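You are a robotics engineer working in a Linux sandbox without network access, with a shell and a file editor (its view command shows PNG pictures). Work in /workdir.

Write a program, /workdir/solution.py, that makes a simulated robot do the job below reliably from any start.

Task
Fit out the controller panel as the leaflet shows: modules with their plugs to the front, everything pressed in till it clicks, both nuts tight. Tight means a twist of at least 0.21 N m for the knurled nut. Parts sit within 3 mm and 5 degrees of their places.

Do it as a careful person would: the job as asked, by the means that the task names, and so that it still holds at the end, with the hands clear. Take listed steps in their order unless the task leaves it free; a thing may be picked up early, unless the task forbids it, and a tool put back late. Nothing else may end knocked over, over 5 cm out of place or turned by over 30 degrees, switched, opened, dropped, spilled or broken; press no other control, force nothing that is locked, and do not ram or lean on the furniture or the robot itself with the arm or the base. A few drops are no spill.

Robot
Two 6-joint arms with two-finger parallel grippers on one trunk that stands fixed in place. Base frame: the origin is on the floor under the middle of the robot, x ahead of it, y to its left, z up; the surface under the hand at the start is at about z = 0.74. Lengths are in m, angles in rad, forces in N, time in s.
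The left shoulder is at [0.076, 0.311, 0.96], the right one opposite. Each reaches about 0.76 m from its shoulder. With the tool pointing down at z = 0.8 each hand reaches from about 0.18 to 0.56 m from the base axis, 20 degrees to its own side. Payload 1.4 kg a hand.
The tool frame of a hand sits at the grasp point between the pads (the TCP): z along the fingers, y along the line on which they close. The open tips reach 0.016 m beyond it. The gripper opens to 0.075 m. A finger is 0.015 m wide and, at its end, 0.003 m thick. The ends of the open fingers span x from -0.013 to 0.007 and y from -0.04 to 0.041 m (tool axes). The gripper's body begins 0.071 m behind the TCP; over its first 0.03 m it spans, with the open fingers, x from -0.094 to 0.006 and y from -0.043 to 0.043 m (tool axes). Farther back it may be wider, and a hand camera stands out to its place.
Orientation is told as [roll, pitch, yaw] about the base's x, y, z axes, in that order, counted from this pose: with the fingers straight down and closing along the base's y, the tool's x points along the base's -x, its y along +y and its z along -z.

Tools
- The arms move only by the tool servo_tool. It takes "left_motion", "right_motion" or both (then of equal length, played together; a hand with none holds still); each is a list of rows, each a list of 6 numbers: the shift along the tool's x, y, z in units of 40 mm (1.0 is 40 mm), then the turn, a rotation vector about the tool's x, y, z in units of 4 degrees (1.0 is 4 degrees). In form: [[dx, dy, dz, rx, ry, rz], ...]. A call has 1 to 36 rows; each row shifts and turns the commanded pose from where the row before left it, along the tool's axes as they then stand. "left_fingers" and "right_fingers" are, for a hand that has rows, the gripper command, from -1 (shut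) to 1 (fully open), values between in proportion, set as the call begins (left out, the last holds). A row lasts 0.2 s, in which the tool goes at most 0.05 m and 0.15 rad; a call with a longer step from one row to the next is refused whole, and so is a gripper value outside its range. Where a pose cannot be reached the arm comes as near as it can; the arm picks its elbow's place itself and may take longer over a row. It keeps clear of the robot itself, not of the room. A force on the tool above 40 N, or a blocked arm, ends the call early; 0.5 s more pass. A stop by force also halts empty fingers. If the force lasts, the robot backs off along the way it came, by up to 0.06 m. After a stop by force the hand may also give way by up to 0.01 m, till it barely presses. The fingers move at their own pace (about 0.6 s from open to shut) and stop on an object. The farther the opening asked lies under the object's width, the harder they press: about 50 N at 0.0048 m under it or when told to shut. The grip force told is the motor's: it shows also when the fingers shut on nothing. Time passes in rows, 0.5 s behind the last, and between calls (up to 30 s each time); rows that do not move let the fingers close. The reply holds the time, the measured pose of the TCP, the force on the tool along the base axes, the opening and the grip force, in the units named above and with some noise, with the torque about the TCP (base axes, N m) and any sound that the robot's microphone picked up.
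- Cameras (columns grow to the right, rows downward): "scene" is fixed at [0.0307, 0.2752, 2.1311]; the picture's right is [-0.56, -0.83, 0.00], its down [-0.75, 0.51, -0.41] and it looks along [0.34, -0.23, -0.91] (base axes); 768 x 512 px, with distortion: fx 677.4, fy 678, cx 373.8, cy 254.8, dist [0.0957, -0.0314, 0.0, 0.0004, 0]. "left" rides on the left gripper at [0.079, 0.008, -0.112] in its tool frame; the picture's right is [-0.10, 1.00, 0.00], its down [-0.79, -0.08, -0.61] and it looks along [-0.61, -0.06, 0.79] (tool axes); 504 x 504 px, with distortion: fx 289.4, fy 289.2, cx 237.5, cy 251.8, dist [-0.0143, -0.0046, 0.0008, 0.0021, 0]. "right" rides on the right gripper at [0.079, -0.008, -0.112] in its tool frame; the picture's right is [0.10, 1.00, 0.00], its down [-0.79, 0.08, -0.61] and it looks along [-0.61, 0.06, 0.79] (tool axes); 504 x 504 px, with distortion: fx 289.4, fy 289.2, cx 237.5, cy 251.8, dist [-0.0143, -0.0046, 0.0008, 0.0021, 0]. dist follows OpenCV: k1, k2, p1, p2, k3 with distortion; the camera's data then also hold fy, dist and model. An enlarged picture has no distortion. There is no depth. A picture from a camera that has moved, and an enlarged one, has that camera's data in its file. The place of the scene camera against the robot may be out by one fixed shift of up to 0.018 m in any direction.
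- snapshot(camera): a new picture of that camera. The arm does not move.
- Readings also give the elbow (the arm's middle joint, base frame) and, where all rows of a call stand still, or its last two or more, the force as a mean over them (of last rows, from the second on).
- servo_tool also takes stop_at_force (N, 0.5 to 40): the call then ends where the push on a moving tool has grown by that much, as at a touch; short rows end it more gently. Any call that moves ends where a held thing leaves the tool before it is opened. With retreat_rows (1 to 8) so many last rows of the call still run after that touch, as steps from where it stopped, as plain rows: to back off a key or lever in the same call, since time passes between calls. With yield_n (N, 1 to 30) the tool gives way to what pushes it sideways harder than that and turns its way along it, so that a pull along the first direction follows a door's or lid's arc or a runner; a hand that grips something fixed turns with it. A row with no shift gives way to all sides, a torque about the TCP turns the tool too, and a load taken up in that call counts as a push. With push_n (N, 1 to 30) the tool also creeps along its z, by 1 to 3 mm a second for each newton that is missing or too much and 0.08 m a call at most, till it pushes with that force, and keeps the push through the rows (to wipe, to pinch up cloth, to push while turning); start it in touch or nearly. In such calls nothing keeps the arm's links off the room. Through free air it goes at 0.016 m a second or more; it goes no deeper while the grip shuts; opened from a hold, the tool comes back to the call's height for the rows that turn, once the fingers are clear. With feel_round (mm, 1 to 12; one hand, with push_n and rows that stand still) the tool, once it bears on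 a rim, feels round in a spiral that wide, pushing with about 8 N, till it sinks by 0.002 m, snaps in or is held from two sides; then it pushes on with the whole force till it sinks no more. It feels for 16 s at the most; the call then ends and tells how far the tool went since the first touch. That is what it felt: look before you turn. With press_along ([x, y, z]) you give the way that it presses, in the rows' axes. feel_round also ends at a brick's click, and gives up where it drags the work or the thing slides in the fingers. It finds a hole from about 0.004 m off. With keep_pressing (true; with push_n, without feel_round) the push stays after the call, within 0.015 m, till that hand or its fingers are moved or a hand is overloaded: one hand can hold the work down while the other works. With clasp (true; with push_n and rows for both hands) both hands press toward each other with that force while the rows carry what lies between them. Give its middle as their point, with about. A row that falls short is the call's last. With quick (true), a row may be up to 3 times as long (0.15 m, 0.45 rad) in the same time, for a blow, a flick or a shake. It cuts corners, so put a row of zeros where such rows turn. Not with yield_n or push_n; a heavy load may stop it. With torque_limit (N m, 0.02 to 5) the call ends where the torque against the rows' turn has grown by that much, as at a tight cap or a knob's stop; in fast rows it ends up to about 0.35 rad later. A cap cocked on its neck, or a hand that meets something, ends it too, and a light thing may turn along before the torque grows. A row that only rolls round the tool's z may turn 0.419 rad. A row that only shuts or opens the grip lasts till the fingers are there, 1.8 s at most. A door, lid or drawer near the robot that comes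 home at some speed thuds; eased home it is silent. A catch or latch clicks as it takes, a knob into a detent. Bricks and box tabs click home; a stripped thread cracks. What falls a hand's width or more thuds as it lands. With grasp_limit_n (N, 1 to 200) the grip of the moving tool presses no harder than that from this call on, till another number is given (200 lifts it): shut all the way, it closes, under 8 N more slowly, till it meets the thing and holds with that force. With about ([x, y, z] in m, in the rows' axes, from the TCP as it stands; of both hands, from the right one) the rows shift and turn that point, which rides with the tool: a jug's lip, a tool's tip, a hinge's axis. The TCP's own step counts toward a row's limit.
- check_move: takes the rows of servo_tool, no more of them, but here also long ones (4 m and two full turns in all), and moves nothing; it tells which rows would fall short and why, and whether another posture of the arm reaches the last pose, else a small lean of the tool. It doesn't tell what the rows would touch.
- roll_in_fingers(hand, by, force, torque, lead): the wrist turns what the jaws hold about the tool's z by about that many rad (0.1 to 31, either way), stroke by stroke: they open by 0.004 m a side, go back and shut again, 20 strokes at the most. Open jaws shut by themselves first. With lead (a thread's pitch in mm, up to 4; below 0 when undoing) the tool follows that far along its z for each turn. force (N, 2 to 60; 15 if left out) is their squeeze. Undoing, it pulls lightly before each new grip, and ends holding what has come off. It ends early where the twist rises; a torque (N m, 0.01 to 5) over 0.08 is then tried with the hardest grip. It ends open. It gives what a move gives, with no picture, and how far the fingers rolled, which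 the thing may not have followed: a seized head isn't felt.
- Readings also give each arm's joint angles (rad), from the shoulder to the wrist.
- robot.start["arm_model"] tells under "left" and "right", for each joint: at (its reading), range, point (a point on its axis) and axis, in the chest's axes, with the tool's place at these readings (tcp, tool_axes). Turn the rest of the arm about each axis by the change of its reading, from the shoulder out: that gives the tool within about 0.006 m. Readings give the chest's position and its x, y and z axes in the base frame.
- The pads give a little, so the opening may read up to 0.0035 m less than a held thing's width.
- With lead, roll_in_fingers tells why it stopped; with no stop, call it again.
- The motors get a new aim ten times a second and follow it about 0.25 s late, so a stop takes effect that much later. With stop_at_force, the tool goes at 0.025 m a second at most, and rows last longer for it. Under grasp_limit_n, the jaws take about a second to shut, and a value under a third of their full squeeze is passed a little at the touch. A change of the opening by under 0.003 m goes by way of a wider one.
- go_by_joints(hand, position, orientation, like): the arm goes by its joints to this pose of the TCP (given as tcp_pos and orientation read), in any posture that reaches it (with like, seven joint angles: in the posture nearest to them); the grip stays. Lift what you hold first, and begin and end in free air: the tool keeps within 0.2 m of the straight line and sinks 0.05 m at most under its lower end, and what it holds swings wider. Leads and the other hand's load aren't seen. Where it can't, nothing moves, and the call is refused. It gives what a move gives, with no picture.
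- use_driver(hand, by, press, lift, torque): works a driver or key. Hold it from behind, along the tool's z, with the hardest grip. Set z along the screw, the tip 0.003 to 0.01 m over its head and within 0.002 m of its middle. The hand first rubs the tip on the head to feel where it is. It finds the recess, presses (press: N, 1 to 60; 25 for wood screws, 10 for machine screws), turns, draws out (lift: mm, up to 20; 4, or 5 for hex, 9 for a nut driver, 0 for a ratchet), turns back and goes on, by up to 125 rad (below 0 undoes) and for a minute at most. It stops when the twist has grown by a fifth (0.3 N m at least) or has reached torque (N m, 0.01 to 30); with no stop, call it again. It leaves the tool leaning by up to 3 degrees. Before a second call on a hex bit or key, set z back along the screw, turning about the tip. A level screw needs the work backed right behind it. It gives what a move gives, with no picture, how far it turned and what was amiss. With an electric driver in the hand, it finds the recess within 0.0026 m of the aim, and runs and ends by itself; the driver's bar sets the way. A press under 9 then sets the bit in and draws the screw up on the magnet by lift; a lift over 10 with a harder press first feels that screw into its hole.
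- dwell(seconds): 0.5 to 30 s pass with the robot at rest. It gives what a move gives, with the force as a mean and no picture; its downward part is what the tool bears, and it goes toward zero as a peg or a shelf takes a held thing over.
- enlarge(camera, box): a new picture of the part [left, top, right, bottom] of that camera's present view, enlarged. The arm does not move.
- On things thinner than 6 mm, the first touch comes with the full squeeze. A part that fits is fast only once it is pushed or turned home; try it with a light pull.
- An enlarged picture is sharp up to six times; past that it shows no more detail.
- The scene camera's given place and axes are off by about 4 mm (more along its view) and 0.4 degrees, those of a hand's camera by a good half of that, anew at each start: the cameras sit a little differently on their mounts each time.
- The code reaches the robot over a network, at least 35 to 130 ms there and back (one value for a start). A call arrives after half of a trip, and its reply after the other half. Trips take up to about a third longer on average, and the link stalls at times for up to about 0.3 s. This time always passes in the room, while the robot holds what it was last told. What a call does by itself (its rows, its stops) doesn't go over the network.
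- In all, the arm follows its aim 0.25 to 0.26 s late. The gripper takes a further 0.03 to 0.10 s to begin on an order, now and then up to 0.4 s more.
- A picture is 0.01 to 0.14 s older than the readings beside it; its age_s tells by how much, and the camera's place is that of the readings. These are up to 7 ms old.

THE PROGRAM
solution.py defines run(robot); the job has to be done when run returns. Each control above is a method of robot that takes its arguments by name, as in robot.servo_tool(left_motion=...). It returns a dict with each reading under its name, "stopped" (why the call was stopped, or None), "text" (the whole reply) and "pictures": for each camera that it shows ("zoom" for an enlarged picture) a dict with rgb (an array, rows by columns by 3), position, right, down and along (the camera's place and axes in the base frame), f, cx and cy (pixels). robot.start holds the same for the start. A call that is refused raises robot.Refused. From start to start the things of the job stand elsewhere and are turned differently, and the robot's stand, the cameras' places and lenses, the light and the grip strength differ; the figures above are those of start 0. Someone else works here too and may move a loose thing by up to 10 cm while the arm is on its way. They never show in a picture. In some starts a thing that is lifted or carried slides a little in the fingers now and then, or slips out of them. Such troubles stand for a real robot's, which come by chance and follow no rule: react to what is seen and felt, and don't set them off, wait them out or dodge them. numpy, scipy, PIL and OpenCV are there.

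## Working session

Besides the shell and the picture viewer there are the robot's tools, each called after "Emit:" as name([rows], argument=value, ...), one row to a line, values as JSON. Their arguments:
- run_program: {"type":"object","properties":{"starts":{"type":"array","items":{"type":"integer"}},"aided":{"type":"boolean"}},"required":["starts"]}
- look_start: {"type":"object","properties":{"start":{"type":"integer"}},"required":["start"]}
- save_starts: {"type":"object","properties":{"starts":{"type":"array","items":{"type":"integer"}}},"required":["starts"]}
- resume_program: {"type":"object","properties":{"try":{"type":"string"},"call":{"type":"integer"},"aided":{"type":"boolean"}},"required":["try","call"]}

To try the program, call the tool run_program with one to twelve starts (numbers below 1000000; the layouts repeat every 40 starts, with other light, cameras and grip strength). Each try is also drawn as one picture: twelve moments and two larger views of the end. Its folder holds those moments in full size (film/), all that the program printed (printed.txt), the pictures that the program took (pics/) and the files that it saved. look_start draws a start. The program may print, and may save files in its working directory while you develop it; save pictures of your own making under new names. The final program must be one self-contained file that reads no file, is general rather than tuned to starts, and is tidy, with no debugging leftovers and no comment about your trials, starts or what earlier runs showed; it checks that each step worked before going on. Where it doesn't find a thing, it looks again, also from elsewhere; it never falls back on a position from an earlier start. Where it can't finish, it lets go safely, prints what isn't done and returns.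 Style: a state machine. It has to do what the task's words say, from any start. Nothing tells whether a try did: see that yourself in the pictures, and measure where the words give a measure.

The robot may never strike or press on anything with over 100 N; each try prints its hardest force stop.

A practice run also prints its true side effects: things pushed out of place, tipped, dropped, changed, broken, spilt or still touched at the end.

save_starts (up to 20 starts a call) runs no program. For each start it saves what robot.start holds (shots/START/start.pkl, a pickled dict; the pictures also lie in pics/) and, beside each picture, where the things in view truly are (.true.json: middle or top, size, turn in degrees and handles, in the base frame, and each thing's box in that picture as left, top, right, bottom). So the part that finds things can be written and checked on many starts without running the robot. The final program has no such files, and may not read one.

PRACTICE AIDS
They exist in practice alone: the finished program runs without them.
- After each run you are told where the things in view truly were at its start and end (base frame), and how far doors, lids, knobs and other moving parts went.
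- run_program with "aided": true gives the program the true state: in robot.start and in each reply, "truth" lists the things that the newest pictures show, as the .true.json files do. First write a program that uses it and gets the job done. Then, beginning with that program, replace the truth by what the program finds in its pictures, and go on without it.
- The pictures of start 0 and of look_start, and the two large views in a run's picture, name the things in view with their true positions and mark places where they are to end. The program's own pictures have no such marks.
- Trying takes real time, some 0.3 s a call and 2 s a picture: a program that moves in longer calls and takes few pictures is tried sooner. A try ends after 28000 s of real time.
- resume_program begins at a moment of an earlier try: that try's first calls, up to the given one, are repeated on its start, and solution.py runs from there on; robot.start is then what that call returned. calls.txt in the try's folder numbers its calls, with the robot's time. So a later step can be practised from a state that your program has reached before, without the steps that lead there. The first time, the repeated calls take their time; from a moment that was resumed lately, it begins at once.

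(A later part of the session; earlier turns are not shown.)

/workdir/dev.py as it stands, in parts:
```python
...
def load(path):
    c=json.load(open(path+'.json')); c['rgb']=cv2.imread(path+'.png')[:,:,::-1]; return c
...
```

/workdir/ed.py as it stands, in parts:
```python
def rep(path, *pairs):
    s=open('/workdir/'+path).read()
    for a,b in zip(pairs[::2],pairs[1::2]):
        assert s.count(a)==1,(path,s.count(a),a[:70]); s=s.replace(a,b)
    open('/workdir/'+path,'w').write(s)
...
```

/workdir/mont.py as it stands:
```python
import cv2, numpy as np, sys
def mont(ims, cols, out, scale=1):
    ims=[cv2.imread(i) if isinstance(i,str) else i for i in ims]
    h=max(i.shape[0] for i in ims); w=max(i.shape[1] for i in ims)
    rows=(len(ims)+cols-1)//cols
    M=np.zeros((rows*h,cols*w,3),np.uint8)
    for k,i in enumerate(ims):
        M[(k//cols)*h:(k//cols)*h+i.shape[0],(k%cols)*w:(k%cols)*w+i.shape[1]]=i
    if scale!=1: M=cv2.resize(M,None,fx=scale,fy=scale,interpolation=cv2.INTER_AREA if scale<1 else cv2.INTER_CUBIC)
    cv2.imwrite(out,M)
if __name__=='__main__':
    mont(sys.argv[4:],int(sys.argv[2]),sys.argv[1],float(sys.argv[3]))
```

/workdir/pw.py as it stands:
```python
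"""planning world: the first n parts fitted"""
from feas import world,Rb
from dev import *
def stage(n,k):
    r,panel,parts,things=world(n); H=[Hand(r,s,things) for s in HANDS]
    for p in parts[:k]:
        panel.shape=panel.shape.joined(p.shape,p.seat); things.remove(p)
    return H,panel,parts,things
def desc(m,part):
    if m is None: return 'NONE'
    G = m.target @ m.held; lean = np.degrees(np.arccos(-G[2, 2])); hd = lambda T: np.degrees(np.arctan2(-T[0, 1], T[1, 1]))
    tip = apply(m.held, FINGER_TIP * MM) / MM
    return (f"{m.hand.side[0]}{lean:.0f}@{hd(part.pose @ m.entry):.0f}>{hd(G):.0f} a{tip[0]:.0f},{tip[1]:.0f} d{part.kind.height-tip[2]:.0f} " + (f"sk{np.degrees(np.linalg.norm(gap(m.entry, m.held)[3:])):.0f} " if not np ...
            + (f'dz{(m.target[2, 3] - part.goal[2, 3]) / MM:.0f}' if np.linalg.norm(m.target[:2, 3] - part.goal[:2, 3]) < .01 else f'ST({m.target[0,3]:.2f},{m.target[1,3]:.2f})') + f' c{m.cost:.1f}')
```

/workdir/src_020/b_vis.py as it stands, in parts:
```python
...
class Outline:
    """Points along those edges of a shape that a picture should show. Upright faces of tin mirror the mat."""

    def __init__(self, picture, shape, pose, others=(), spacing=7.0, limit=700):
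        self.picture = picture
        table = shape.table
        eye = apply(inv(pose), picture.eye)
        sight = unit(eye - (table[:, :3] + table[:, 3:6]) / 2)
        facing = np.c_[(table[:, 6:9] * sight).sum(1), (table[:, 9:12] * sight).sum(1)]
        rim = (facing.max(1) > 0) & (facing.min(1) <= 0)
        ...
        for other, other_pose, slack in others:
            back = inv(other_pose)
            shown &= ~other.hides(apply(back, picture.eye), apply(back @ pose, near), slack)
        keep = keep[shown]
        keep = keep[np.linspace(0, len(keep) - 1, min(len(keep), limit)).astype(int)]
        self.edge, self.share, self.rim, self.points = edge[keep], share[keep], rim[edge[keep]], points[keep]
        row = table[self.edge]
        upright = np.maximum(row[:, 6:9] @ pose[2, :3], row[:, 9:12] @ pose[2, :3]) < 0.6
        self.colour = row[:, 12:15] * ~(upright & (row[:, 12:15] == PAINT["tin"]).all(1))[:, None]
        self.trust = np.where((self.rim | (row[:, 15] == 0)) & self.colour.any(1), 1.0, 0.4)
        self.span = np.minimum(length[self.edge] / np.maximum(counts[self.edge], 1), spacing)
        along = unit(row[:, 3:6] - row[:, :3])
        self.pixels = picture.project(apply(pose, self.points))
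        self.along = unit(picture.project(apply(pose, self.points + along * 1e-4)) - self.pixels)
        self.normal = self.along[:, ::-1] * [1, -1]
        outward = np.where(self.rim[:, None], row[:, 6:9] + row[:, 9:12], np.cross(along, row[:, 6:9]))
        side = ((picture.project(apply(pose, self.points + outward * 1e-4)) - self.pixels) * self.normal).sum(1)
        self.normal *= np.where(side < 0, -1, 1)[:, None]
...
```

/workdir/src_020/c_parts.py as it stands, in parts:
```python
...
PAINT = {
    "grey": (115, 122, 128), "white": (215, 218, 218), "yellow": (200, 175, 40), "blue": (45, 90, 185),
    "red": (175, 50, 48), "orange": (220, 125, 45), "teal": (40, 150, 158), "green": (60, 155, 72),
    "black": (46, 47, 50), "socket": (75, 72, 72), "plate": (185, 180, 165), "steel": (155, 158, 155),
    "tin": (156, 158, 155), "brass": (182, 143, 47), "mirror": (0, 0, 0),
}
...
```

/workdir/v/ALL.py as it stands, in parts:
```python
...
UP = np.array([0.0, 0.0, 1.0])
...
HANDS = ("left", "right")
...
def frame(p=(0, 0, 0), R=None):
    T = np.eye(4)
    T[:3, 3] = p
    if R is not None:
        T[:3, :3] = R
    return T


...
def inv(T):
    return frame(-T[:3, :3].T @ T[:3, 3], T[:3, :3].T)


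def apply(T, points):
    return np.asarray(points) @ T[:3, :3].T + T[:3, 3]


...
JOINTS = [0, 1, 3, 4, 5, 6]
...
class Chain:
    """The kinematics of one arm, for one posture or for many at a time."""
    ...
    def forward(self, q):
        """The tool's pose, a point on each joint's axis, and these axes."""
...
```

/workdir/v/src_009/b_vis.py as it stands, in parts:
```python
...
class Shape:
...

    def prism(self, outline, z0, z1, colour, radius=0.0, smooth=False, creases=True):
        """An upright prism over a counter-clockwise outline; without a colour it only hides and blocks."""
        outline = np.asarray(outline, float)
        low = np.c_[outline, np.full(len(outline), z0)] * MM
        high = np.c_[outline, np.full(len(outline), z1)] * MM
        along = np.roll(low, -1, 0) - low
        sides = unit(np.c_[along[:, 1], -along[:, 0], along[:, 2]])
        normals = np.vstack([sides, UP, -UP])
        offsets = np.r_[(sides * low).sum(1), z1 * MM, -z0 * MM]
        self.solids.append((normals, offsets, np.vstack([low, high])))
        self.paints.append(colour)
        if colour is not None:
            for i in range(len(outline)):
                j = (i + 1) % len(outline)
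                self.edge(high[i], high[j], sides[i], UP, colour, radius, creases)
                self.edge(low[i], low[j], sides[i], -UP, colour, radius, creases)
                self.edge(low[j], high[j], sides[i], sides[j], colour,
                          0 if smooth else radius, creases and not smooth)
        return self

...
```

```bash
cd /workdir && cat dev.py; cat t13.py | head -30; python - <<'E'
import pickle,numpy as np
np.set_printoptions(precision=3,suppress=True,linewidth=200)
R=pickle.load(open('runs/021_start15/rec.pkl','rb'))
for i in (136,137,138):
    n,k,r=R['rec'][i-1]; print(i,n,len(k.get('right_motion',[])),r['right_tcp_pos'],r['right_orientation'],r['right_joint angles'],r['right_elbow'])
m=R['start']['arm_model']['right']; print(np.array(m['point'])); print(np.array(m['range']).T)
E
```

```text
import json, pickle, glob, os, time, sys
_src=''.join(open(f).read() for f in sorted(glob.glob('/workdir/src/[a-y]_*.py')))
exec(compile(_src,'ALL','exec'))
open('/workdir/v/ALL.py','w').write(_src)
from mont import mont
np.set_printoptions(precision=2,suppress=True,linewidth=200)
def load(path):
    c=json.load(open(path+'.json')); c['rgb']=cv2.imread(path+'.png')[:,:,::-1]; return c
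def overlay(pic,items,scale=1,gain=1.0):
    im=np.clip(255*(pic.rgb[:,:,::-1]/255)**gain,0,255).astype(np.uint8).copy()
    if scale!=1: im=cv2.resize(im,None,fx=scale,fy=scale,interpolation=cv2.INTER_CUBIC)
    for it in items:
        shape,pose=it[:2]; others=it[2] if len(it)>2 else ()
        o=Outline(pic,shape,pose,others)
        if not len(o): continue
        o.measure(3,1.0); m,w=o.match(pose,1.8)
        for p,ww in zip(o.pixels,w):
            cv2.circle(im,tuple((((p+.5)*scale-.5)*16).round().astype(int).tolist()),14,(0,255,255) if ww>.3 else (255,0,255),-1,cv2.LINE_AA,4)
    return im
def pr(T): return np.r_[T[:3,3]*1e3,turn_of(T[:3,:3])/DEG]
def mmdeg(v): return np.r_[v[:3]*1e3,v[3:]/DEG]
def firmness(*a): return np.linalg.inv(doubt_of(*a))
"""plans through the Job's own plan state"""
from pw import *
from feas import world
NUTS={0:[(552,-339),(718,-380)],1:[(562,-355),(673,-372)],2:[(633,-369),(424,-288)],3:[(609,-373),(555,-348)],5:[(622,-300),(575,-354)],6:[(552,-305),(593,-379)],7:[(624,-277),(570,-364)],8:[(440,-226),(621,-311)],9:[(607,-341),(444,-256)],10:[(545,-336),(534,-385)],11:[(612,-310),(768,-272)],12:[(579,-358),(566,-299)],13:[(543,-369),(595,-294)],14:[(725,-289),(547,-366)],17:[(577,-318),(550,-396)],18:[(567,-343),(676,-377)],4:[(640,-340),(580,-370)]}
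def job(n):
    r,panel,parts,things=world(n); j=Job(r); j.panel.lies(panel.pose,panel.doubt)
    for a,b in zip(j.parts+j.fixtures,parts+things[-3:]): a.lies(b.pose,b.doubt)
    for p,xy in zip(j.parts[18:],NUTS.get(n,NUTS[3])): p.pose=frame([xy[0]*1e-3,xy[1]*1e-3,.74])
    return j
if __name__=='__main__':
  for n in eval(sys.argv[1]):
    j=job(n); out=[]; t=time.time()
    for i,p in enumerate(j.parts):
        if p.pose is not None and i in eval(sys.argv[2]):
            o=f'{i}:'; worst=0
            for k in range(6):
                s=j.plan().__name__
                if s=='drag':
                    g=j.tug; o+=f' DRAG {g.hand.side[0]} lean{np.degrees(np.arccos(-g.tool[2,2])):.0f} roll{np.degrees(np.arcsin(g.tool[2,1])):.0f} pull{(g.pull[:2]*1e3).round()}'; p.pose=g.trail(g.hole,g.pull)[-1]; j.tries['drag']+=1; worst=9; continue
                m=j.move; o+=(' ' if j.part is p else f' [{j.part.name}] ')+desc(m,j.part); worst=max(worst,9 if m is None else m.cost)
                if m is None or 'dz' in desc(m,j.part): break
                j.part.pose=m.target; j.tries['set_down']+=1
            if worst>float(sys.argv[3]): out.append(o)
        j.part=p; j.fitted()
    print(n,' | '.join(out),f'{time.time()-t:.0f}s',flush=True)Traceback (most recent call last):
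  File "<stdin>", line 5, in <module>
KeyError: 'right_tcp_pos'
```

```bash
cd /workdir && python - <<'E'
import pickle,numpy as np,glob,re
np.set_printoptions(precision=3,suppress=True,linewidth=200)
seen=set()
for f in sorted(glob.glob('runs/0*_start*/rec.pkl')):
    log=open(f.replace('rec.pkl','log.txt')).read()
    if "robot's body" not in log and "take that pose" not in log: continue
    R=pickle.load(open(f,'rb')); c=0
    for i,(n,k,r) in enumerate(R['rec']):
        if "robot's body" in r['text'] or "take that pose" in r['text']:
            s='left' if 'left_motion' in k else 'right'
            key=(f,tuple(np.round(r[s+'_tcp_pos'],1)))
            if key in seen: continue
            seen.add(key)
            print(f[5:-8],i+1,s,'body' if 'body' in r['text'] else 'pose',len(k.get(s+'_motion',[])),r[s+'_tcp_pos'],r[s+'_orientation'],r[s+'_joint angles'],r[s+'_elbow'])
m=R['start']['arm_model']['right']; print(np.array(m['point'])); print(np.array(m['range']).T)
E
```

```text
Traceback (most recent call last):
  File "<stdin>", line 5, in <module>
FileNotFoundError: [Errno 2] No such file or directory: 'runs/004_start0/log.txt'
```

```bash
cd /workdir && python - <<'E'
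import pickle,numpy as np,glob,re,os
np.set_printoptions(precision=3,suppress=True,linewidth=200)
seen=set()
for f in sorted(glob.glob('runs/0*_start*/rec.pkl')):
    if not os.path.exists(f.replace('rec.pkl','log.txt')): continue
    log=open(f.replace('rec.pkl','log.txt')).read()
    if "robot's body" not in log and "take that pose" not in log: continue
    R=pickle.load(open(f,'rb')); c=0
    for i,(n,k,r) in enumerate(R['rec']):
        if "robot's body" in r['text'] or "take that pose" in r['text']:
            s='left' if 'left_motion' in k else 'right'
            key=(f,tuple(np.round(r[s+'_tcp_pos'],1)))
            if key in seen: continue
            seen.add(key)
            print(f[5:-8],i+1,s,'body' if 'body' in r['text'] else 'pose',len(k.get(s+'_motion',[])),r[s+'_tcp_pos'],r[s+'_orientation'],r[s+'_joint angles'],r[s+'_elbow'])
m=R['start']['arm_model']['right']; print(np.array(m['point'])); print(np.array(m['range']).T)
E
```

```text
013_start0 225 left body 33 [0.3435, 0.168, 0.7839] [-0.095, -0.744, -0.061] [0.499, 0.209, 0.0, 2.723, -0.517, 1.773, 0.325] [0.126, 0.264, 1.2179]
013_start13 1092 right pose 2 [0.7016, -0.2761, 0.7631] [-0.117, -0.89, 0.827] [-0.066, 1.267, 0.0, 0.88, 0.25, 1.014, -0.614] [0.3308, -0.318, 1.0391]
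013_start8 587 left pose 25 [0.5249, 0.1663, 0.8223] [0.011, -0.211, -1.484] [0.297, 0.929, 0.0, 1.084, 1.04, 1.379, -1.176] [0.2813, 0.2319, 1.1183]
013_start9 558 right pose 2 [0.6638, -0.2829, 0.7587] [-0.08, -0.965, 1.073] [-0.138, 1.243, 0.0, 0.948, 0.38, 0.738, -0.911] [0.327, -0.3369, 1.0449]
018_start1 779 left pose 22 [0.527, 0.0052, 0.8349] [0.038, -0.583, -1.678] [0.475, 1.08, 0.0, 0.791, 0.997, 1.047, -1.117] [0.285, 0.1841, 1.0839]
018_start9 737 left pose 21 [0.5292, 0.0036, 0.8316] [0.056, -0.618, -1.726] [0.464, 1.084, 0.0, 0.808, 0.974, 1.007, -1.162] [0.2859, 0.1858, 1.0839]
019_start13 491 left pose 21 [0.4963, 0.005, 0.8284] [-0.103, -0.576, -1.635] [0.489, 1.093, 0.0, 0.787, 1.108, 1.005, -1.131] [0.2848, 0.1799, 1.082]
019_start9 363 left pose 21 [0.5291, 0.0028, 0.8287] [0.049, -0.623, -1.721] [0.464, 1.094, 0.0, 0.796, 0.977, 1.0, -1.161] [0.2878, 0.186, 1.081]
021_start15 138 right body 10 [0.3204, -0.1003, 0.8294] [-0.089, 0.972, 2.569] [1.169, 0.62, 0.0, 2.21, 0.407, 2.541, -1.396] [0.1281, -0.1398, 1.175]
021_start15 323 right body 10 [0.3146, -0.0001, 0.8939] [0.023, -1.073, -0.021] [1.162, 0.215, 0.0, 2.217, 0.072, 2.506, 0.84] [0.0899, -0.2299, 1.2182]
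[[ 0.06  -0.3   -0.041]
 [ 0.077 -0.311  0.   ]
 [ 0.077 -0.311  0.   ]
 [ 0.096 -0.324  0.263]
 [ 0.306 -0.464  0.269]
 [ 0.338 -0.486  0.194]
 [ 0.305 -0.464  0.159]]
[[-2.583 -1.536  0.     0.035 -1.536  0.035 -2.059]
 [ 3.019  2.059  0.     3.054  1.536  3.107  2.059]]
```

```bash
cd /workdir && cat > t17.py <<'E'
from dev import *
import re
np.set_printoptions(precision=3,suppress=True,linewidth=200)
R=pickle.load(open('runs/021_start15/rec.pkl','rb')); st=R['start']
ch={s:Chain(st['arm_model'][s],frame(st['chest position'])) for s in HANDS}
for s,q in (('left',[0.499, 0.209, 0.0, 2.723, -0.517, 1.773, 0.325]),('right',[1.169, 0.62, 0.0, 2.21, 0.407, 2.541, -1.396]),('right',[1.162, 0.215, 0.0, 2.217, 0.072, 2.506, 0.84])):
    T,p,a=ch[s].forward(np.array(q)[JOINTS]); print(s,p[2:].tolist().__repr__() and p[2:].round(3).tolist(),T[:3,3], apply(T,[.079,0,-.112]))
# all reached postures: least distance of wrist points from the trunk axis
rows=[]
for f in sorted(glob.glob('runs/01[6-9]_start*/rec.pkl')+glob.glob('runs/021_start*/rec.pkl')):
    R=pickle.load(open(f,'rb')); st=R['start']
    ch={s:Chain(st['arm_model'][s],frame(st['chest position'])) for s in HANDS}
    for n,k,r in R['rec']:
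        for s in HANDS:
            if s+'_motion' in k and s+'_joint angles' in r:
                T,p,a=ch[s].forward(np.array(r[s+'_joint angles'])[JOINTS]); w=p[3:]*[1,1 if s=='left' else -1,1]
                rows.append(np.r_[np.linalg.norm(w[:,:2],axis=1),w[0],w[1],'body' in r['text']])
rows=np.array(rows); u=np.unique(rows.round(2),axis=0); print(len(rows)); print(u[np.argsort(u[:,:3].min(1))][:28])
E
python t17.py
```

```text
left [[0.126, 0.264, 1.218], [0.222, 0.212, 0.991], [0.291, 0.174, 0.962], [0.289, 0.184, 0.91]] [0.344 0.168 0.784] [0.211 0.186 0.812]
right [[0.128, -0.14, 1.175], [0.18, -0.019, 0.96], [0.192, 0.011, 0.883], [0.203, -0.038, 0.866]] [ 0.32  -0.1    0.829] [ 0.275 -0.083  0.957]
right [[0.09, -0.23, 1.218], [0.172, -0.042, 1.071], [0.202, 0.028, 1.035], [0.22, -0.001, 0.995]] [ 0.315 -0.     0.894] [0.178 0.    0.878]
14639
[[ 0.18  0.19  0.21  0.18  0.02  0.96  0.19 -0.01  0.88  0.  ]
 [ 0.18  0.19  0.21  0.18  0.02  0.96  0.19 -0.01  0.88  1.  ]
 [ 0.18  0.19  0.21  0.18  0.02  0.96  0.19 -0.01  0.89  1.  ]
 [ 0.18  0.19  0.21  0.18  0.02  1.04  0.19 -0.01  0.96  0.  ]
 [ 0.18  0.19  0.21  0.18  0.02  1.04  0.19 -0.01  0.97  0.  ]
 [ 0.18  0.2   0.21  0.18  0.02  1.04  0.19 -0.01  0.96  0.  ]
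 [ 0.18  0.2   0.21  0.18  0.02  1.04  0.2  -0.01  0.96  0.  ]
 [ 0.18  0.2   0.22  0.17  0.04  1.06  0.2  -0.03  1.03  0.  ]
 [ 0.18  0.2   0.22  0.17  0.04  1.07  0.2  -0.03  1.03  1.  ]
 [ 0.18  0.2   0.22  0.17  0.04  1.07  0.2  -0.03  1.04  0.  ]
 [ 0.18  0.21  0.22  0.17  0.04  1.06  0.2  -0.03  1.03  0.  ]
 [ 0.18  0.21  0.22  0.17  0.04  1.06  0.2  -0.03  1.03  1.  ]
 [ 0.18  0.21  0.22  0.17  0.04  1.06  0.21 -0.03  1.03  1.  ]
 [ 0.18  0.21  0.22  0.17  0.04  1.07  0.2  -0.03  1.03  0.  ]
 [ 0.18  0.2   0.22  0.17  0.04  1.09  0.2  -0.03  1.06  0.  ]
 [ 0.18  0.21  0.22  0.17  0.04  1.06  0.21 -0.03  1.03  0.  ]
 [ 0.18  0.21  0.22  0.17  0.04  1.09  0.2  -0.03  1.06  0.  ]
 [ 0.18  0.21  0.22  0.17  0.04  1.09  0.2  -0.03  1.05  0.  ]
 [ 0.18  0.21  0.22  0.17  0.04  1.08  0.21 -0.03  1.04  0.  ]
 [ 0.18  0.21  0.22  0.17  0.04  1.08  0.2  -0.03  1.05  0.  ]
 [ 0.18  0.21  0.22  0.17  0.04  1.07  0.2  -0.03  1.03  1.  ]
 [ 0.18  0.21  0.22  0.17  0.04  1.07  0.21 -0.03  1.04  0.  ]
 [ 0.18  0.21  0.22  0.17  0.04  1.07  0.2  -0.03  1.04  1.  ]
 [ 0.18  0.21  0.22  0.17  0.04  1.07  0.2  -0.03  1.04  0.  ]
 [ 0.18  0.21  0.22  0.17  0.04  1.08  0.2  -0.03  1.04  0.  ]
 [ 0.18  0.2   0.22  0.17  0.04  1.08  0.2  -0.03  1.05  0.  ]
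 [ 0.18  0.2   0.22  0.17  0.04  1.09  0.2  -0.03  1.05  0.  ]
 [ 0.18  0.2   0.22  0.17  0.04  1.07  0.2  -0.03  1.04  1.  ]]
```

```bash
cd /workdir && python - <<'E'
from dev import *
rows=[]
for f in sorted(glob.glob('runs/01[6-9]_start*/rec.pkl')):
    R=pickle.load(open(f,'rb')); st=R['start']
    ch={s:Chain(st['arm_model'][s],frame(st['chest position'])) for s in HANDS}
    for n,k,r in R['rec']:
        for s in HANDS:
            if s+'_motion' in k and s+'_joint angles' in r:
                q=np.array(r[s+'_joint angles'])[JOINTS]; T,p,a=ch[s].forward(q); c=apply(T@inv(ch[s].tool),ch[s].centre)
                rows.append((np.hypot(*p[3,:2]),np.hypot(*c[:2]),q[2]))
rows=np.array(rows); print(len(rows)); print(np.percentile(rows,[0,.1,.5,1,5,50,99,99.9,100],axis=0).round(3).T*1000)
E
python ts.py 021_start3 270 340 1500; python ts.py 021_start6 105 200 1800; python ts.py 021_start10 90 190 1800
```

```text
12478
[[ 211.  217.  244.  271.  343.  500.  671.  703.  726.]
 [ 211.  226.  251.  282.  360.  527.  712.  731.  736.]
 [ 305.  393.  503.  555.  705. 1131. 2539. 2730. 2857.]]
## 021_start3 NONE SD274 LA282 F284 t F326
## 021_start6 OK 
 DROP blue@112 t4 (l55 S 0.9) a LA119 F121 t F156 t F191 t
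## 021_start10 P90 OK 
 DROP red@98 t1 F102 t F142 t F181 t
```

```bash
cd /workdir && grep -E "^\[(11[0-9]|12[0-9]|13[0-9]|14[0-9]|15[0-9]) " runs/021_start6/log.txt | grep -vE "fit#.*panel" | cut -c1-170 | head -50; echo; grep -E "^\[(9[6-9]|1[0-4][0-9]) " runs/021_start10/log.txt | grep -E "DROP|search red|==" | cut -c1-150 | head -30; echo;  grep -E "^\[(27[0-9]|28[0-9]|29[0-9]|3[0-9][0-9]) " runs/021_start3/log.txt | grep -E "DROP|search|==|TROUBLE" | cut -c1-150 | head -30; ls runs/021_start6 runs/021_start6/pics | head -20; cat tp.py
```

```text
[110 205s]    fit#28 blue module 0.85/183 d [-0.5  0.1  0.2 -1.4 -0.9 -0.1] prior [3.  0.7 3.  0.8 3.  0.7] post [0.3 0.2 0.1 0.1 0.2 0.4] 0.0s
[110 205s]     opening 27.7 hold vs plan [-0.7 -1.4 -0.5 -1.5 -0.7 -0.1]
[110 205s] == carry blue module
[110 205s]     blue module left lean 44 to 0 tip [ 4.  0. 44.] skew 0 seat dz 0 cost 1.2
[110 205s]     TOSS-OK blue module {'recover': 1, 'choose': 1, 'plan': 1, 'approach': 1, 'pick': 1, 'carry': 1}
[112 212s]     DROP blue module [472.4 427.2 814.   -1.8   3.1   7.5] tilt 4
[114 214s]     TROUBLE the part slipped out of the fingers
[114 214s] == recover blue module
[116 217s] == choose blue module
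[116 217s] == plan red module
[116 217s]     red module left lean 55 from 11 to -0 tip [ 7.  0. 44.] skew 0 seat dz 0 cost 0.9
[116 217s] == approach red module
[119 221s]    fit#29 red module 0.02/78 d [-1.5  5.9 -0.5  0.3  0.1 -0.2] prior [5.2 5.1 4.2 0.9 1.  2.3] post [3.8 1.6 3.4 0.8 0.9 2.3] 0.1s
[119 221s] == look_around red module
[121 226s]    search white module 0.68 97 [477. 235. 777.] up [-95. -30. -10.]
[121 226s]    search grey module 0.71 96 [606. 325. 754.] up [  1. 100.  -0.]
[121 226s]    search yellow module 0.69 64 [546. 390. 785.] up [ 28.  90. -33.]
[121 226s]    search blue module 0.76 95 [466. 436. 754.] up [ -0. 100.   1.]
[121 226s]    search red module 0.00
[121 226s]    search teal relay 0.00
[121 226s]    search rest 0.27
[121 226s]     rest None | red module None | teal relay None
[121 226s]     cpu 9s
[121 226s] == find red module
[127 238s]    search white module 0.71 87 [483. 235. 770.] up [-99. -13.   2.]
[127 238s]    search red module 0.00
[127 238s]    search grey module 0.85 80 [605. 325. 754.] up [  0. 100.  -0.]
[127 238s]    search yellow module 0.50 90 [529. 356. 740.] up [  0.  -0. 100.]
[127 238s]    search blue module 0.77 105 [466. 436. 754.] up [ -0. 100.   1.]
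[127 238s]     rest None | red module None | teal relay None
[127 238s]     cpu 7s
[127 238s] == tour red module
[129 249s]    search red module 0.00
[129 249s]    search teal relay 0.00
[129 249s]    search rest 0.30
[132 257s]    search red module 0.00
[132 257s]    search teal relay 0.71
[132 257s]    search rest 0.25
[135 266s]    search red module 0.00
[135 266s]    search rest 0.30
[138 274s]    search red module 0.00
[138 274s]    search rest 0.36
[141 283s]    search red module 0.00
[144 291s]    search red module 0.00
[147 300s]    search red module 0.00
[150 308s]    search red module 0.00
[153 316s]    search red module 0.00
[156 321s]    search red module 0.00
[156 321s]     red module None
[156 321s]     cpu 11s

[96 151s] == carry red module
[98 156s]     DROP red module [511.8 373.1 822.4  -0.9   0.5   1.5] tilt 1
[100 159s] == recover red module
[102 162s] == choose red module
[102 162s] == find grey module
[110 165s]    search red module 0.84 92 [510. 424. 754.] up [ -0. 100.   0.]
[110 165s] == tour grey module
[142 260s] == choose grey module
[142 260s] == find grey module

[274 491s] == carry blue module
[274 491s] == set_down blue module
[282 509s] == look_around blue module
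[284 513s]    search grey module 0.19 89 [ 246. -196.  768.] up [-100.    0.   -0.]
[284 513s]    search yellow module 0.00
[284 513s]    search blue module 0.43 103 [ 355. -116.  740.] up [  0.   0. 100.]
[284 513s] == find blue module
[292 522s]    search white module 0.77 65 [451. 190. 754.] up [ -0. 100.  -0.]
[292 522s]    search blue module 0.00
[292 522s]    search red module 0.91 68 [688. 259. 754.] up [ -0. 100.  -0.]
[292 522s]    search grey module 0.69 84 [ 695. -191.  763.] up [52. 85.  3.]
[292 522s]    search yellow module 0.82 88 [538. 280. 754.] up [ -0. 100.  -0.]
[292 522s] == tour blue module
[294 533s]    search blue module 0.40 61 [ 356. -120.  740.] up [  1.  -1. 100.]
[297 542s]    search blue module 0.00
[300 549s]    search blue module 0.50 88 [380. -91. 768.] up [-100.   -0.   -0.]
[303 559s]    search blue module 0.00
[306 566s]    search blue module 0.00
[310 574s]    search blue module 0.35 110 [ 381. -136.  768.] up [-100.   -0.   -0.]
[314 586s]    search blue module 0.00
[317 595s]    search blue module 0.00
[320 604s]    search blue module 0.40 79 [380. -90. 768.] up [-100.   -0.    0.]
[323 613s]    search blue module 0.00
[326 618s]    search blue module 0.00
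[326 618s] == choose blue module
[326 618s] == find blue module
[334 621s]    search white module 0.77 65 [451. 190. 754.] up [ -0. 100.  -0.]
[334 621s]    search blue module 0.00
[334 621s]    search red module 0.91 68 [688. 259. 754.] up [ -0. 100.  -0.]
[334 621s]    search grey module 0.69 84 [ 695. -191.  763.] up [52. 85.  3.]
runs/021_start6:
calls.txt
film
film.png
log.txt
pics
printed.txt
rec.pkl
solution.py

runs/021_start6/pics:
000_left.json
000_left.png
000_right.json
000_right.png
000_scene.json
000_scene.png
004_scene.json
004_scene.png
005_zoom.json
"""tp.py RUN call [x0 x1 y0 y1] ... : the scene camera's mosaic (top view) from the last scene view at or before that call"""
from ov import *
import re
def mosaic(run,call,box=(.3,.85,-.5,.5),pixel=.7e-3):
    R=rec(run)['rec']
    first=max(i for i,(n,k,r) in enumerate(R[:call]) if n=='snapshot' and k['camera']=='scene')
    pics=[Picture(shot(run,first+1))]; i=first+1
    while i<len(R) and R[i][0]=='enlarge' and R[i][1]['camera']=='scene': pics.append(Picture(shot(run,i+1))); i+=1
    xs=np.arange(box[1],box[0],-pixel); ys=np.arange(box[3],box[2],-pixel)
    P=np.dstack([*np.meshgrid(xs,ys,indexing='ij'),np.full((len(xs),len(ys)),TABLE_Z)]).astype(np.float32)
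    im=np.zeros(P.shape,np.float32)
    for p in pics:
        px=p.project(P); ins=p.inside(px,1); im[ins]=p.sample(px[ins])
    im=(255*(im[:,:,::-1]/255).clip(0,1)**.8).astype(np.uint8).copy(); cv2.putText(im,f'{run[4:]} c{first+1}',(5,20),0,.6,(255,255,255),2)
    return im
if __name__=='__main__':
    ims=[]; A=sys.argv[1:]; cols=2
    for a in A:
        if a[0]=='n': cols=int(a[1:]); continue
        run,call,*b=a.split(',')
        b=[float(v) for v in b]
        box=(b[0]-b[2],b[0]+b[2],b[1]-b[2],b[1]+b[2]) if b else (.3,.85,-.5,.5)
        ims.append(mosaic(run,int(call),box,(box[3]-box[2])/(400 if b else 1400)))
    mont(ims,min(cols,len(ims)),'/workdir/v/a.png',1)
```

```bash
cd /workdir && grep -h "DROP grey\|TOSS-OK grey" runs/021_start10/log.txt | cut -c1-140; grep -h "search grey" runs/021_start10/log.txt | cut -c1-120 | head -8; python tp.py 021_start6,127,.52,.3,.22 021_start10,110,.55,.25,.28 021_start3,292,.4,-.12,.12 n3
```

```text
[36 61s]     TOSS-OK grey module {'survey': 1, 'calibrate': 1, 'tour': 1, 'choose': 1, 'plan': 1, 'approach': 1, 'pick': 1, 'carry': 1}
[38 67s]     DROP grey module [480.5 432.4 817.4   0.1  -0.6  49.1] tilt 1
[292 577s]     TOSS-OK grey module {'recover': 2, 'choose': 10, 'find': 4, 'tour': 4, 'plan': 6, 'approach': 6, 'pick': 6, 'carry': 4, 'set_
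[294 583s]     DROP grey module [ 629.  -247.2  826.1   -0.6   -7.7  -13.1] tilt 8
[9 6s]    search grey module 0.90
[9 6s]    search grey plug 0.97
[110 165s]    search grey module 0.41 93 [500. 229. 763.] up [-17.  98.   5.]
[113 179s]    search grey module 0.37 72 [502. 225. 759.] up [-34.  94.  -4.]
[115 184s]    search grey module 0.16 85 [476. 179. 754.] up [  0. 100.  -0.]
[118 191s]    search grey module 0.00
[121 199s]    search grey module 0.51 78 [507. 221. 759.] up [  9. 100.   3.]
[124 208s]    search grey module 0.00
```

View /workdir/v/a.png

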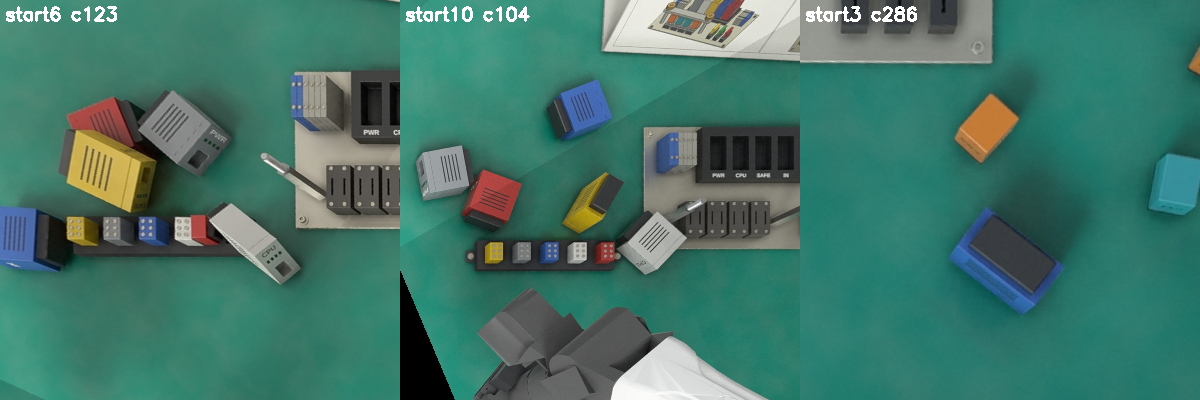

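```bash
cd /workdir && grep -E "^\[(2[3-8][0-9]) " runs/021_start3/log.txt | grep -vE "fit#.*panel|search (white|grey|red|yellow)" | cut -c1-150 | tail -42; sed -n '/^def lookalikes/,/^def parts_list/p' src/c_parts.py
```

```text
[245 436s]     grey module None | yellow module [365.  -0. 740.   0.   0. -29.]
[245 436s]     cpu 5s
[245 436s] == choose yellow module
[245 436s] == plan yellow module
[245 436s]     yellow module left lean 45 from -29 to -0 tip [ 3.  0. 44.] skew 0 seat dz 0 cost 0.6
[245 436s] == approach yellow module
[248 445s]    fit#56 yellow module 0.99/94 d [-1.6 -1.4 -0.1 -0.5  0.3  0.3] prior [6.8 7.  2.9 0.9 0.8 2.1] post [0.3 0.3 0.3 0.3 0.3 0.4] 0.0s
[248 445s] == pick yellow module
[250 447s]    fit#57 yellow module 0.98/180 d [-0.3 -0.4 -0.1 -0.1 -0.1  0. ] prior [3.7 4.  1.6 0.6 0.6 0.8] post [0.1 0.1 0.1 0.1 0.1 0.2] 0.0s
[254 453s]    fit#58 yellow module 0.90/182 d [ 0.   0.2  0.3 -0.7  0.3 -0.1] prior [2.6 1.5 3.  1.6 2.6 0.7] post [0.2 0.2 0.1 0.1 0.2 0.4] 0.0s
[254 453s]     opening 27.6 hold vs plan [ 0.1 -0.6  1.2 -0.7 -0.  -0.1]
[254 453s] == carry yellow module
[254 453s]     yellow module left lean 45 to -0 tip [ 3.  0. 43.] skew 0 seat dz 0 cost 0.0
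[254 453s]     TOSS-OK yellow module {'recover': 1, 'choose': 3, 'plan': 3, 'approach': 3, 'pick': 3, 'carry': 3, 'set_down': 2, 'look_around': 2}
[256 459s]     DROP yellow module [470.7 342.  829.9  -0.9  -0.2 -27.3] tilt 1
[258 462s]     TROUBLE the part slipped out of the fingers
[258 462s] == recover yellow module
[260 464s] == choose yellow module
[260 464s] == plan blue module
[260 464s]     blue module left lean 45 from 52 to -0 tip [ 3.  0. 44.] skew 0 seat dz 0 cost 1.4
[260 464s] == approach blue module
[263 470s]    fit#59 blue module 0.66/73 d [  2.5   1.3 -10.6   0.    0.4  -0.7] prior [6.8 6.9 5.1 1.1 1.3 2.3] post [1.  1.  0.8 0.7 0.7 0.6] 0.2s
[263 470s] == pick blue module
[265 472s]    fit#60 blue module 0.53/153 d [ 1.5  2.3 -0.9  0.3 -0.2  1.1] prior [3.7 4.2 1.4 0.9 0.8 1.1] post [0.3 0.4 0.4 0.3 0.3 0.3] 0.3s
[265 472s]     ATTITUDE changed [   0.4    1.1   73.6 -141.   110.8   -0.5]
[265 472s] == plan blue module
[265 472s]     blue module left lean 50 from 52 to 60 tip [-2.  0. 30.] skew 0 stand [360.    0.  768.   46.7 -80.9  46.7] cost 9.5
[265 472s]     cpu 8s
[265 472s] == approach blue module
[268 484s]    fit#61 blue module 0.93/98 d [-0.1 -0.1  0.   0.5  0.  -0.8] prior [3.5 3.8 2.7 2.1 2.1 2.1] post [0.4 0.5 0.5 0.4 0.4 0.5] 0.0s
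[268 484s] == pick blue module
[270 486s]    fit#62 blue module 0.92/176 d [ 0.1  0.1  0.1 -0.1  0.2  0.8] prior [2.4 2.5 2.  1.  0.9 1. ] post [0.2 0.2 0.2 0.2 0.2 0.2] 0.0s
[274 491s]    fit#63 blue module 0.91/182 d [-0.9 -1.   1.5  0.7 -1.  -0.1] prior [1.9 2.4 3.  2.4 1.9 0.7] post [0.2 0.2 0.1 0.2 0.2 0.4] 0.0s
[274 491s]     opening 27.4 hold vs plan [ 1.7  0.2 -3.1  0.3 -1.2  0.1]
[274 491s] == carry blue module
[274 491s]     blue module NONE
[274 491s] == set_down blue module
[277 501s]    fit#64 blue module 0.96/180 d [ 0.   0.1  0.   0.5  0.1 -0.3] prior [1.9 2.4 3.  3.2 2.5 0.7] post [0.1 0.1 0.1 0.1 0.1 0.3] 0.0s
[282 509s] == look_around blue module
[284 513s]    search blue module 0.43 103 [ 355. -116.  740.] up [  0.   0. 100.]
[284 513s]     grey module None | yellow module None | blue module None
[284 513s] == find blue module
def lookalikes(kind):
    """The turns of a part after which its body looks much the same; the first is none at all."""
    body = kind.make(PAINT["grey"]).solids[0][2]
    size, flips = np.ptp(body, axis=0), [np.eye(3)]
    for R in Rotation.create_group("O").as_matrix().round() if kind.foot else ():
        known = any(np.allclose(R @ turn(UP * yaw), flip, atol=0.01) for flip in flips for yaw in (0, kind.period))
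        if not known and np.abs(np.log(np.abs(R) @ size / size)).max() < 0.43:
            flips.append(R)
    if kind is BAR:
        flips += [turn([roll * DEG, 0, 0]) for roll in (-30, 30, 90)]
    if kind is NUT:
        flips += [turn([np.pi, 0, 0])]
    return [frame(body.mean(0) - R @ body.mean(0), R) for R in flips]


class Thing:
    """Something on the table, with its pose and the doubt about that pose as far as they are known."""

    def __init__(self, name, shape, loose=False):
        self.name, self.shape, self.loose = name, shape, loose
        self.pose = self.doubt = None

    def lies(self, pose, doubt=None):
        self.pose, self.doubt = pose, doubt
        return self


class Part(Thing):
    """A part to be fitted, with its seat in the panel's frame."""

    def __init__(self, kind, colour, panel, x, y, rim, yaw=0.0):
        super().__init__(f"{colour} {kind.name}", kind.make(PAINT[colour]), True)
        self.kind, self.colour, self.panel = kind, colour, panel
        self.seat = shift(x, y, rim - kind.foot) @ yawed(yaw)
        self.clicked = False

    def lies(self, pose, doubt=None):
        """Notes where it is. The bar is the same either side up.
        A nut on its rim has its x axis upward, and one on its head has it toward the robot."""
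        if self.kind is BAR and pose is not None and pose[2, 2] < 0:
            pose = pose @ shift(z=BAR.height) @ frame(R=TOOL_DOWN)
        if self.kind is NUT and pose is not None and pose[2, 2] < 0.7:
            x, y, _ = pose[2, :3] if pose[2, 2] > -0.7 else -pose[0, :3]
            pose = pose @ yawed(np.arctan2(y, x))
        return super().lies(pose, doubt)

    @property
    def goal(self):
        return self.panel.pose @ self.seat

    @property
    def middle(self):
        return apply(self.pose, self.shape.solids[0][2].mean(0))

    @property
    def footing(self):
        """Its pose as it would be if it lay level, unless it leans on something. The bar keeps only its slope."""
        righting = turn_between(self.pose[:3, :3] @ upward_axis(self.pose), UP)
        level = nudged(self.pose, np.r_[0, 0, 0, righting], self.middle)
        low, level_low = (apply(pose, self.shape.corners)[:, 2].min() for pose in (self.pose, level))
        if self.kind is not BAR:
            leans = np.linalg.norm(righting) > 8 * DEG
            return raised(self.pose, max(TABLE_Z - low, 0)) if leans else raised(level, max(low, TABLE_Z) - level_low)
        if level_low < TABLE_Z + 4.5 * MM:
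            return raised(level, TABLE_Z - level_low)
        along = self.pose[:3, 0]
        return nudged(self.pose, np.r_[0, 0, 0, along * (along @ righting)], self.middle)

    @property
    def on_table(self):
        return apply(self.footing, self.shape.solids[0][2])[:, 2].min() < TABLE_Z + 4.5 * MM

    @property
    def started(self):
        """Whether it stands in its socket or on its stud, be it home or not."""
        off = self.off_seat(self.pose)
        return (np.abs(off[:2]).max() < 4 * MM and off[2] < 0.93 * self.kind.touch * MM
                and np.linalg.norm(off[3:]) < 12 * DEG)

    def nearest_seat(self, pose):
        """The seat, turned as near to a pose as the part's symmetry lets it be."""
        yaw = yaw_of(inv(self.goal) @ pose)
        return self.goal @ yawed(yaw - (wrapped(yaw, self.kind.period) if self.kind.period else 0))

    def off_seat(self, pose):
        return gap(self.nearest_seat(pose), pose)


def parts_list(panel):
```

```bash
cd /workdir && sed -n 1,150p src/c_parts.py | grep -n -A16 "def nut_shape"; grep -n "flanks" src/*.py | cut -c1-170; grep -n "PAINT = " -A5 src/*.py | cut -c1-170; cat t15.py; cat nv.py; cat ed.py
```

```text
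79:def nut_shape(paint):
80-    shape = Shape().prism(polygon(0, 0, 12.85, 24), 7, 15.1, paint, smooth=True)
81-    shape.prism(polygon(0, 0, 13.85, 24), 5.05, 14.2, paint, smooth=True, creases=False, flanks=PAINT["mirror"])
82-    shape.prism(polygon(0, 0, 8, 12), 0, 7, paint, smooth=True, creases=False)
83-    bore = polygon(0, 0, 4.4, 12)
84-    return shape.opening(bore, 15.1, paint).opening(bore[::-1], 0, paint, -UP)
85-
86-
87-def rack_shape(length, height):
88-    shape = Shape().box(around(0, 20), around(0, length / 2), (0, height), PAINT["black"])
89-    for side in (-1, 1):
90-        shape.box(around(0, 7), sorted((side * length / 2, side * (length / 2 + 11))), (0, 3), PAINT["black"])
91-    return shape
92-
93-
94-def rest_shape():
95-    shape = Shape().box(around(0, 6), around(0, 41), (0, 3), PAINT["black"])
src/b_vis.py:13:    def prism(self, outline, z0, z1, colour, radius=0.0, smooth=False, creases=True, flanks=None):
src/b_vis.py:15:        flanks = flanks or colour
src/b_vis.py:29:                self.edge(low[i], low[j], sides[i], -UP, flanks, radius, creases)
src/b_vis.py:30:                self.edge(low[j], high[j], sides[i], sides[j], flanks,
src/c_parts.py:81:    shape.prism(polygon(0, 0, 13.85, 24), 5.05, 14.2, paint, smooth=True, creases=False, flanks=PAINT["mirror"])
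src/c_parts.py:5:PAINT = {
src/c_parts.py-6-    "grey": (115, 122, 128), "white": (215, 218, 218), "yellow": (200, 175, 40), "blue": (45, 90, 185),
src/c_parts.py-7-    "red": (175, 50, 48), "orange": (220, 125, 45), "teal": (40, 150, 158), "green": (60, 155, 72),
src/c_parts.py-8-    "black": (46, 47, 50), "socket": (75, 72, 72), "plate": (185, 180, 165), "steel": (155, 158, 155),
src/c_parts.py-9-    "tin": (156, 158, 155), "brass": (182, 143, 47), "mirror": (0, 0, 0),
src/c_parts.py-10-}
"""t15.py RUN,call,partindex ... : search for an upset part in the scene view or hand picture at that call"""
from ov import *
import t13
def scene(run,call):
    R=rec(run)['rec']
    first=max(i for i,(n,k,r) in enumerate(R[:call]) if n=='snapshot' and k['camera']=='scene')
    pics=[Picture(shot(run,first+1))]; i=first+1
    while i<len(R) and R[i][0]=='enlarge' and R[i][1]['camera']=='scene': pics.append(Picture(shot(run,i+1))); i+=1
    return Overview(pics)
ims=[]
for a in sys.argv[1:]:
    run,call,idx=a.split(','); call=int(call); R=rec(run)
    j=t13.job(int(run.split('start')[1])); P=[Part(globals()[p.kind.name.upper()],p.colour,j.panel,0,0,0) for p in j.parts]
    th=P[int(idx)]
    if R['rec'][call-1][1].get('camera') in HANDS:
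        T=[T for L in R['looks'] for c,T,g in L['pics'] if c==call]
        pic=Picture(shot(run,call),T[0] if T else None); view=Overview([pic])
    else: view=scene(run,call)
    f=search(view,j.panel,[])
    if f.score>.45:
        seen=fit_pose([view],j.panel.shape,f.pose,doubt_of((10,10,12),(.5,.5,1)),(),(7,4,3,3)).pose; view.pose=j.panel.pose@inv(seen)@view.pose
    known=[j.panel]+j.fixtures+[p for i,p in enumerate(j.parts) if i!=int(idx) and p.pose is not None and i>int(idx) and p.kind.name!='nut']
    if th.kind is NUT: known=[j.panel]+j.fixtures+j.parts[:17]+[p.lies(p.goal) for p in j.parts[17:19]]
    for upset in (False,True):
        t=time.time(); f=search(view,th,known,upset)
        print(a,upset,round(f.score,2),f.count,None if f.pose is None else (pr(f.pose).round(),f.pose[2,:3].round(2)),f'{time.time()-t:.1f}s')
        if f.pose is not None:
            c=view.project(apply(f.pose,th.shape.corners)).mean(0).astype(int)
            im=overlay(view,[(th.shape,f.pose)],3,.75)[max(0,3*c[1]-170):3*c[1]+170,max(0,3*c[0]-170):3*c[0]+170]; ims.append(im)
mont(ims,4,'/workdir/v/a.png',1)
"""nv.py RUN,call ... : crops of hand pictures around the brass blob nearest the picture's middle"""
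from ov import *
ims=[]
for a in sys.argv[1:]:
    if '_' in a: run=a; continue
    R=rec(run)['rec']; call=next(i+1 for i in range(int(a),len(R)) if R[i][2].get('pictures') and R[i][0] in('snapshot','enlarge')); im=shot(run,call)['rgb']
    t=tints(im); m=cv2.GaussianBlur(t[TINTS.index('yellow')],(0,0),5); yy,xx=np.mgrid[:m.shape[0],:m.shape[1]]
    m=m*np.exp(-((xx-250)**2+(yy-270)**2)/2/170**2); y,x=np.unravel_index(m.argmax(),m.shape); r=45 if R[call-1][0]=='snapshot' else 150
    c=cv2.resize(cv2.getRectSubPix(np.ascontiguousarray(im[:,:,::-1]),(2*r,2*r),(float(x),float(y))),(220,220),interpolation=cv2.INTER_CUBIC)
    c=(255*(c/255)**.8).astype(np.uint8); cv2.putText(c,f'{run[9:]}:{call}',(3,15),0,.5,(255,255,255),1); ims.append(c)
mont(ims,6,'/workdir/v/a.png',1)
def rep(path, *pairs):
    s=open('/workdir/'+path).read()
    for a,b in zip(pairs[::2],pairs[1::2]):
        assert s.count(a)==1,(path,s.count(a),a[:70]); s=s.replace(a,b)
    open('/workdir/'+path,'w').write(s)
def cut(path,a,b,new):
    s=open('/workdir/'+path).read(); assert s.count(a)==1,(s.count(a),a); i=s.index(a); j=len(s) if b is None else s.index(b,i+1)
    open('/workdir/'+path,'w').write(s[:i]+new+s[j:])
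```

```bash
cd /workdir && cp -r src src_021 && sed -n 1,25p ov.py && python - <<'E'
from ed import *
rep('src/b_vis.py',
'''radius=0.0, smooth=False, creases=True, flanks=None):''','''radius=0.0, smooth=False, creases=True):''',
'''        flanks = flanks or colour
''','',
'''-UP, flanks, radius, creases)''','''-UP, colour, radius, creases)''',
'''sides[i], sides[j], flanks,
                          0 if smooth else radius, creases and not smooth)''','''sides[i], sides[j], colour, 0 if smooth else radius, creases and not smooth)''',
'''Upright faces of tin mirror the mat.''','''Upright faces of metal mirror the mat.''',
'''        self.colour = row[:, 12:15] * ~(upright & (row[:, 12:15] == PAINT["tin"]).all(1))[:, None]
''','''        metal = (row[:, None, 12:15] == [PAINT["tin"], PAINT["brass"]]).all(2).any(1)
        self.colour = row[:, 12:15] * ~(upright & metal)[:, None]
''')
rep('src/c_parts.py',''', creases=False, flanks=PAINT["mirror"])''',''', creases=False)''')
E
grep -n '"mirror"\|"brass"' src/*.py | cut -c1-160
```

```text
"""ov.py RUN look1 look2 ... : overlays of logged fits; 'c12' shows the picture of call 12"""
from dev import *
def rec(run): return pickle.load(open(f'/workdir/runs/{run}/rec.pkl','rb'))
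_M={}
def shot(run,call):
    if run not in _M:
        calls=[i+1 for i,(n,k,r) in enumerate(rec(run)['rec']) if r.get('pictures')]
        files=sorted((f for f in glob.glob(f'/workdir/runs/{run}/pics/*.png') if '/000_' not in f),key=lambda f:int(os.path.basename(f).split('_')[0]))
        _M[run]=dict(zip(calls[::-1],files[::-1]))
    return load(_M[run][min(c for c in _M[run] if c>=call)][:-4])
def mk(solids,edges=()):
    s=Shape();s.solids=list(solids);s.edges=list(edges);return s
def look(run,R,i):
    L=R['looks'][i]
    return [Picture(shot(run,c),T,g) for c,T,g in L['pics']],mk(*L['shape']),[(mk(s),T,k) for s,T,k in L['others']],L
if __name__=='__main__':
    ims=[];cols=4;scale=.75
    for a in sys.argv[1:]:
        if '_' in a: run=a;R=rec(run)
        elif a[0]=='s': scale=float(a[1:])
        elif a[0]=='n': cols=int(a[1:])
        elif a[0]=='c':
            im=(255*(shot(run,int(a[1:]))['rgb'][:,:,::-1]/255)**.75).astype(np.uint8).copy();cv2.putText(im,a,(5,20),0,.7,(255,255,255),2);ims.append(im)
        else:
            pics,S,O,L=look(run,R,int(a))
src/b_vis.py:170:    return np.maximum(fit, ramp(seen[..., :2].min(-1), 180, 225) * (colour == PAINT["brass"]).all(-1))
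src/b_vis.py:202:        metal = (row[:, None, 12:15] == [PAINT["tin"], PAINT["brass"]]).all(2).any(1)
src/c_parts.py:9:    "tin": (156, 158, 155), "brass": (182, 143, 47), "mirror": (0, 0, 0),
src/c_parts.py:223:    nuts = [Part(NUT, "brass", panel, *stud, STUD_SHOULDER + BAR.height) for stud in STUDS]
```

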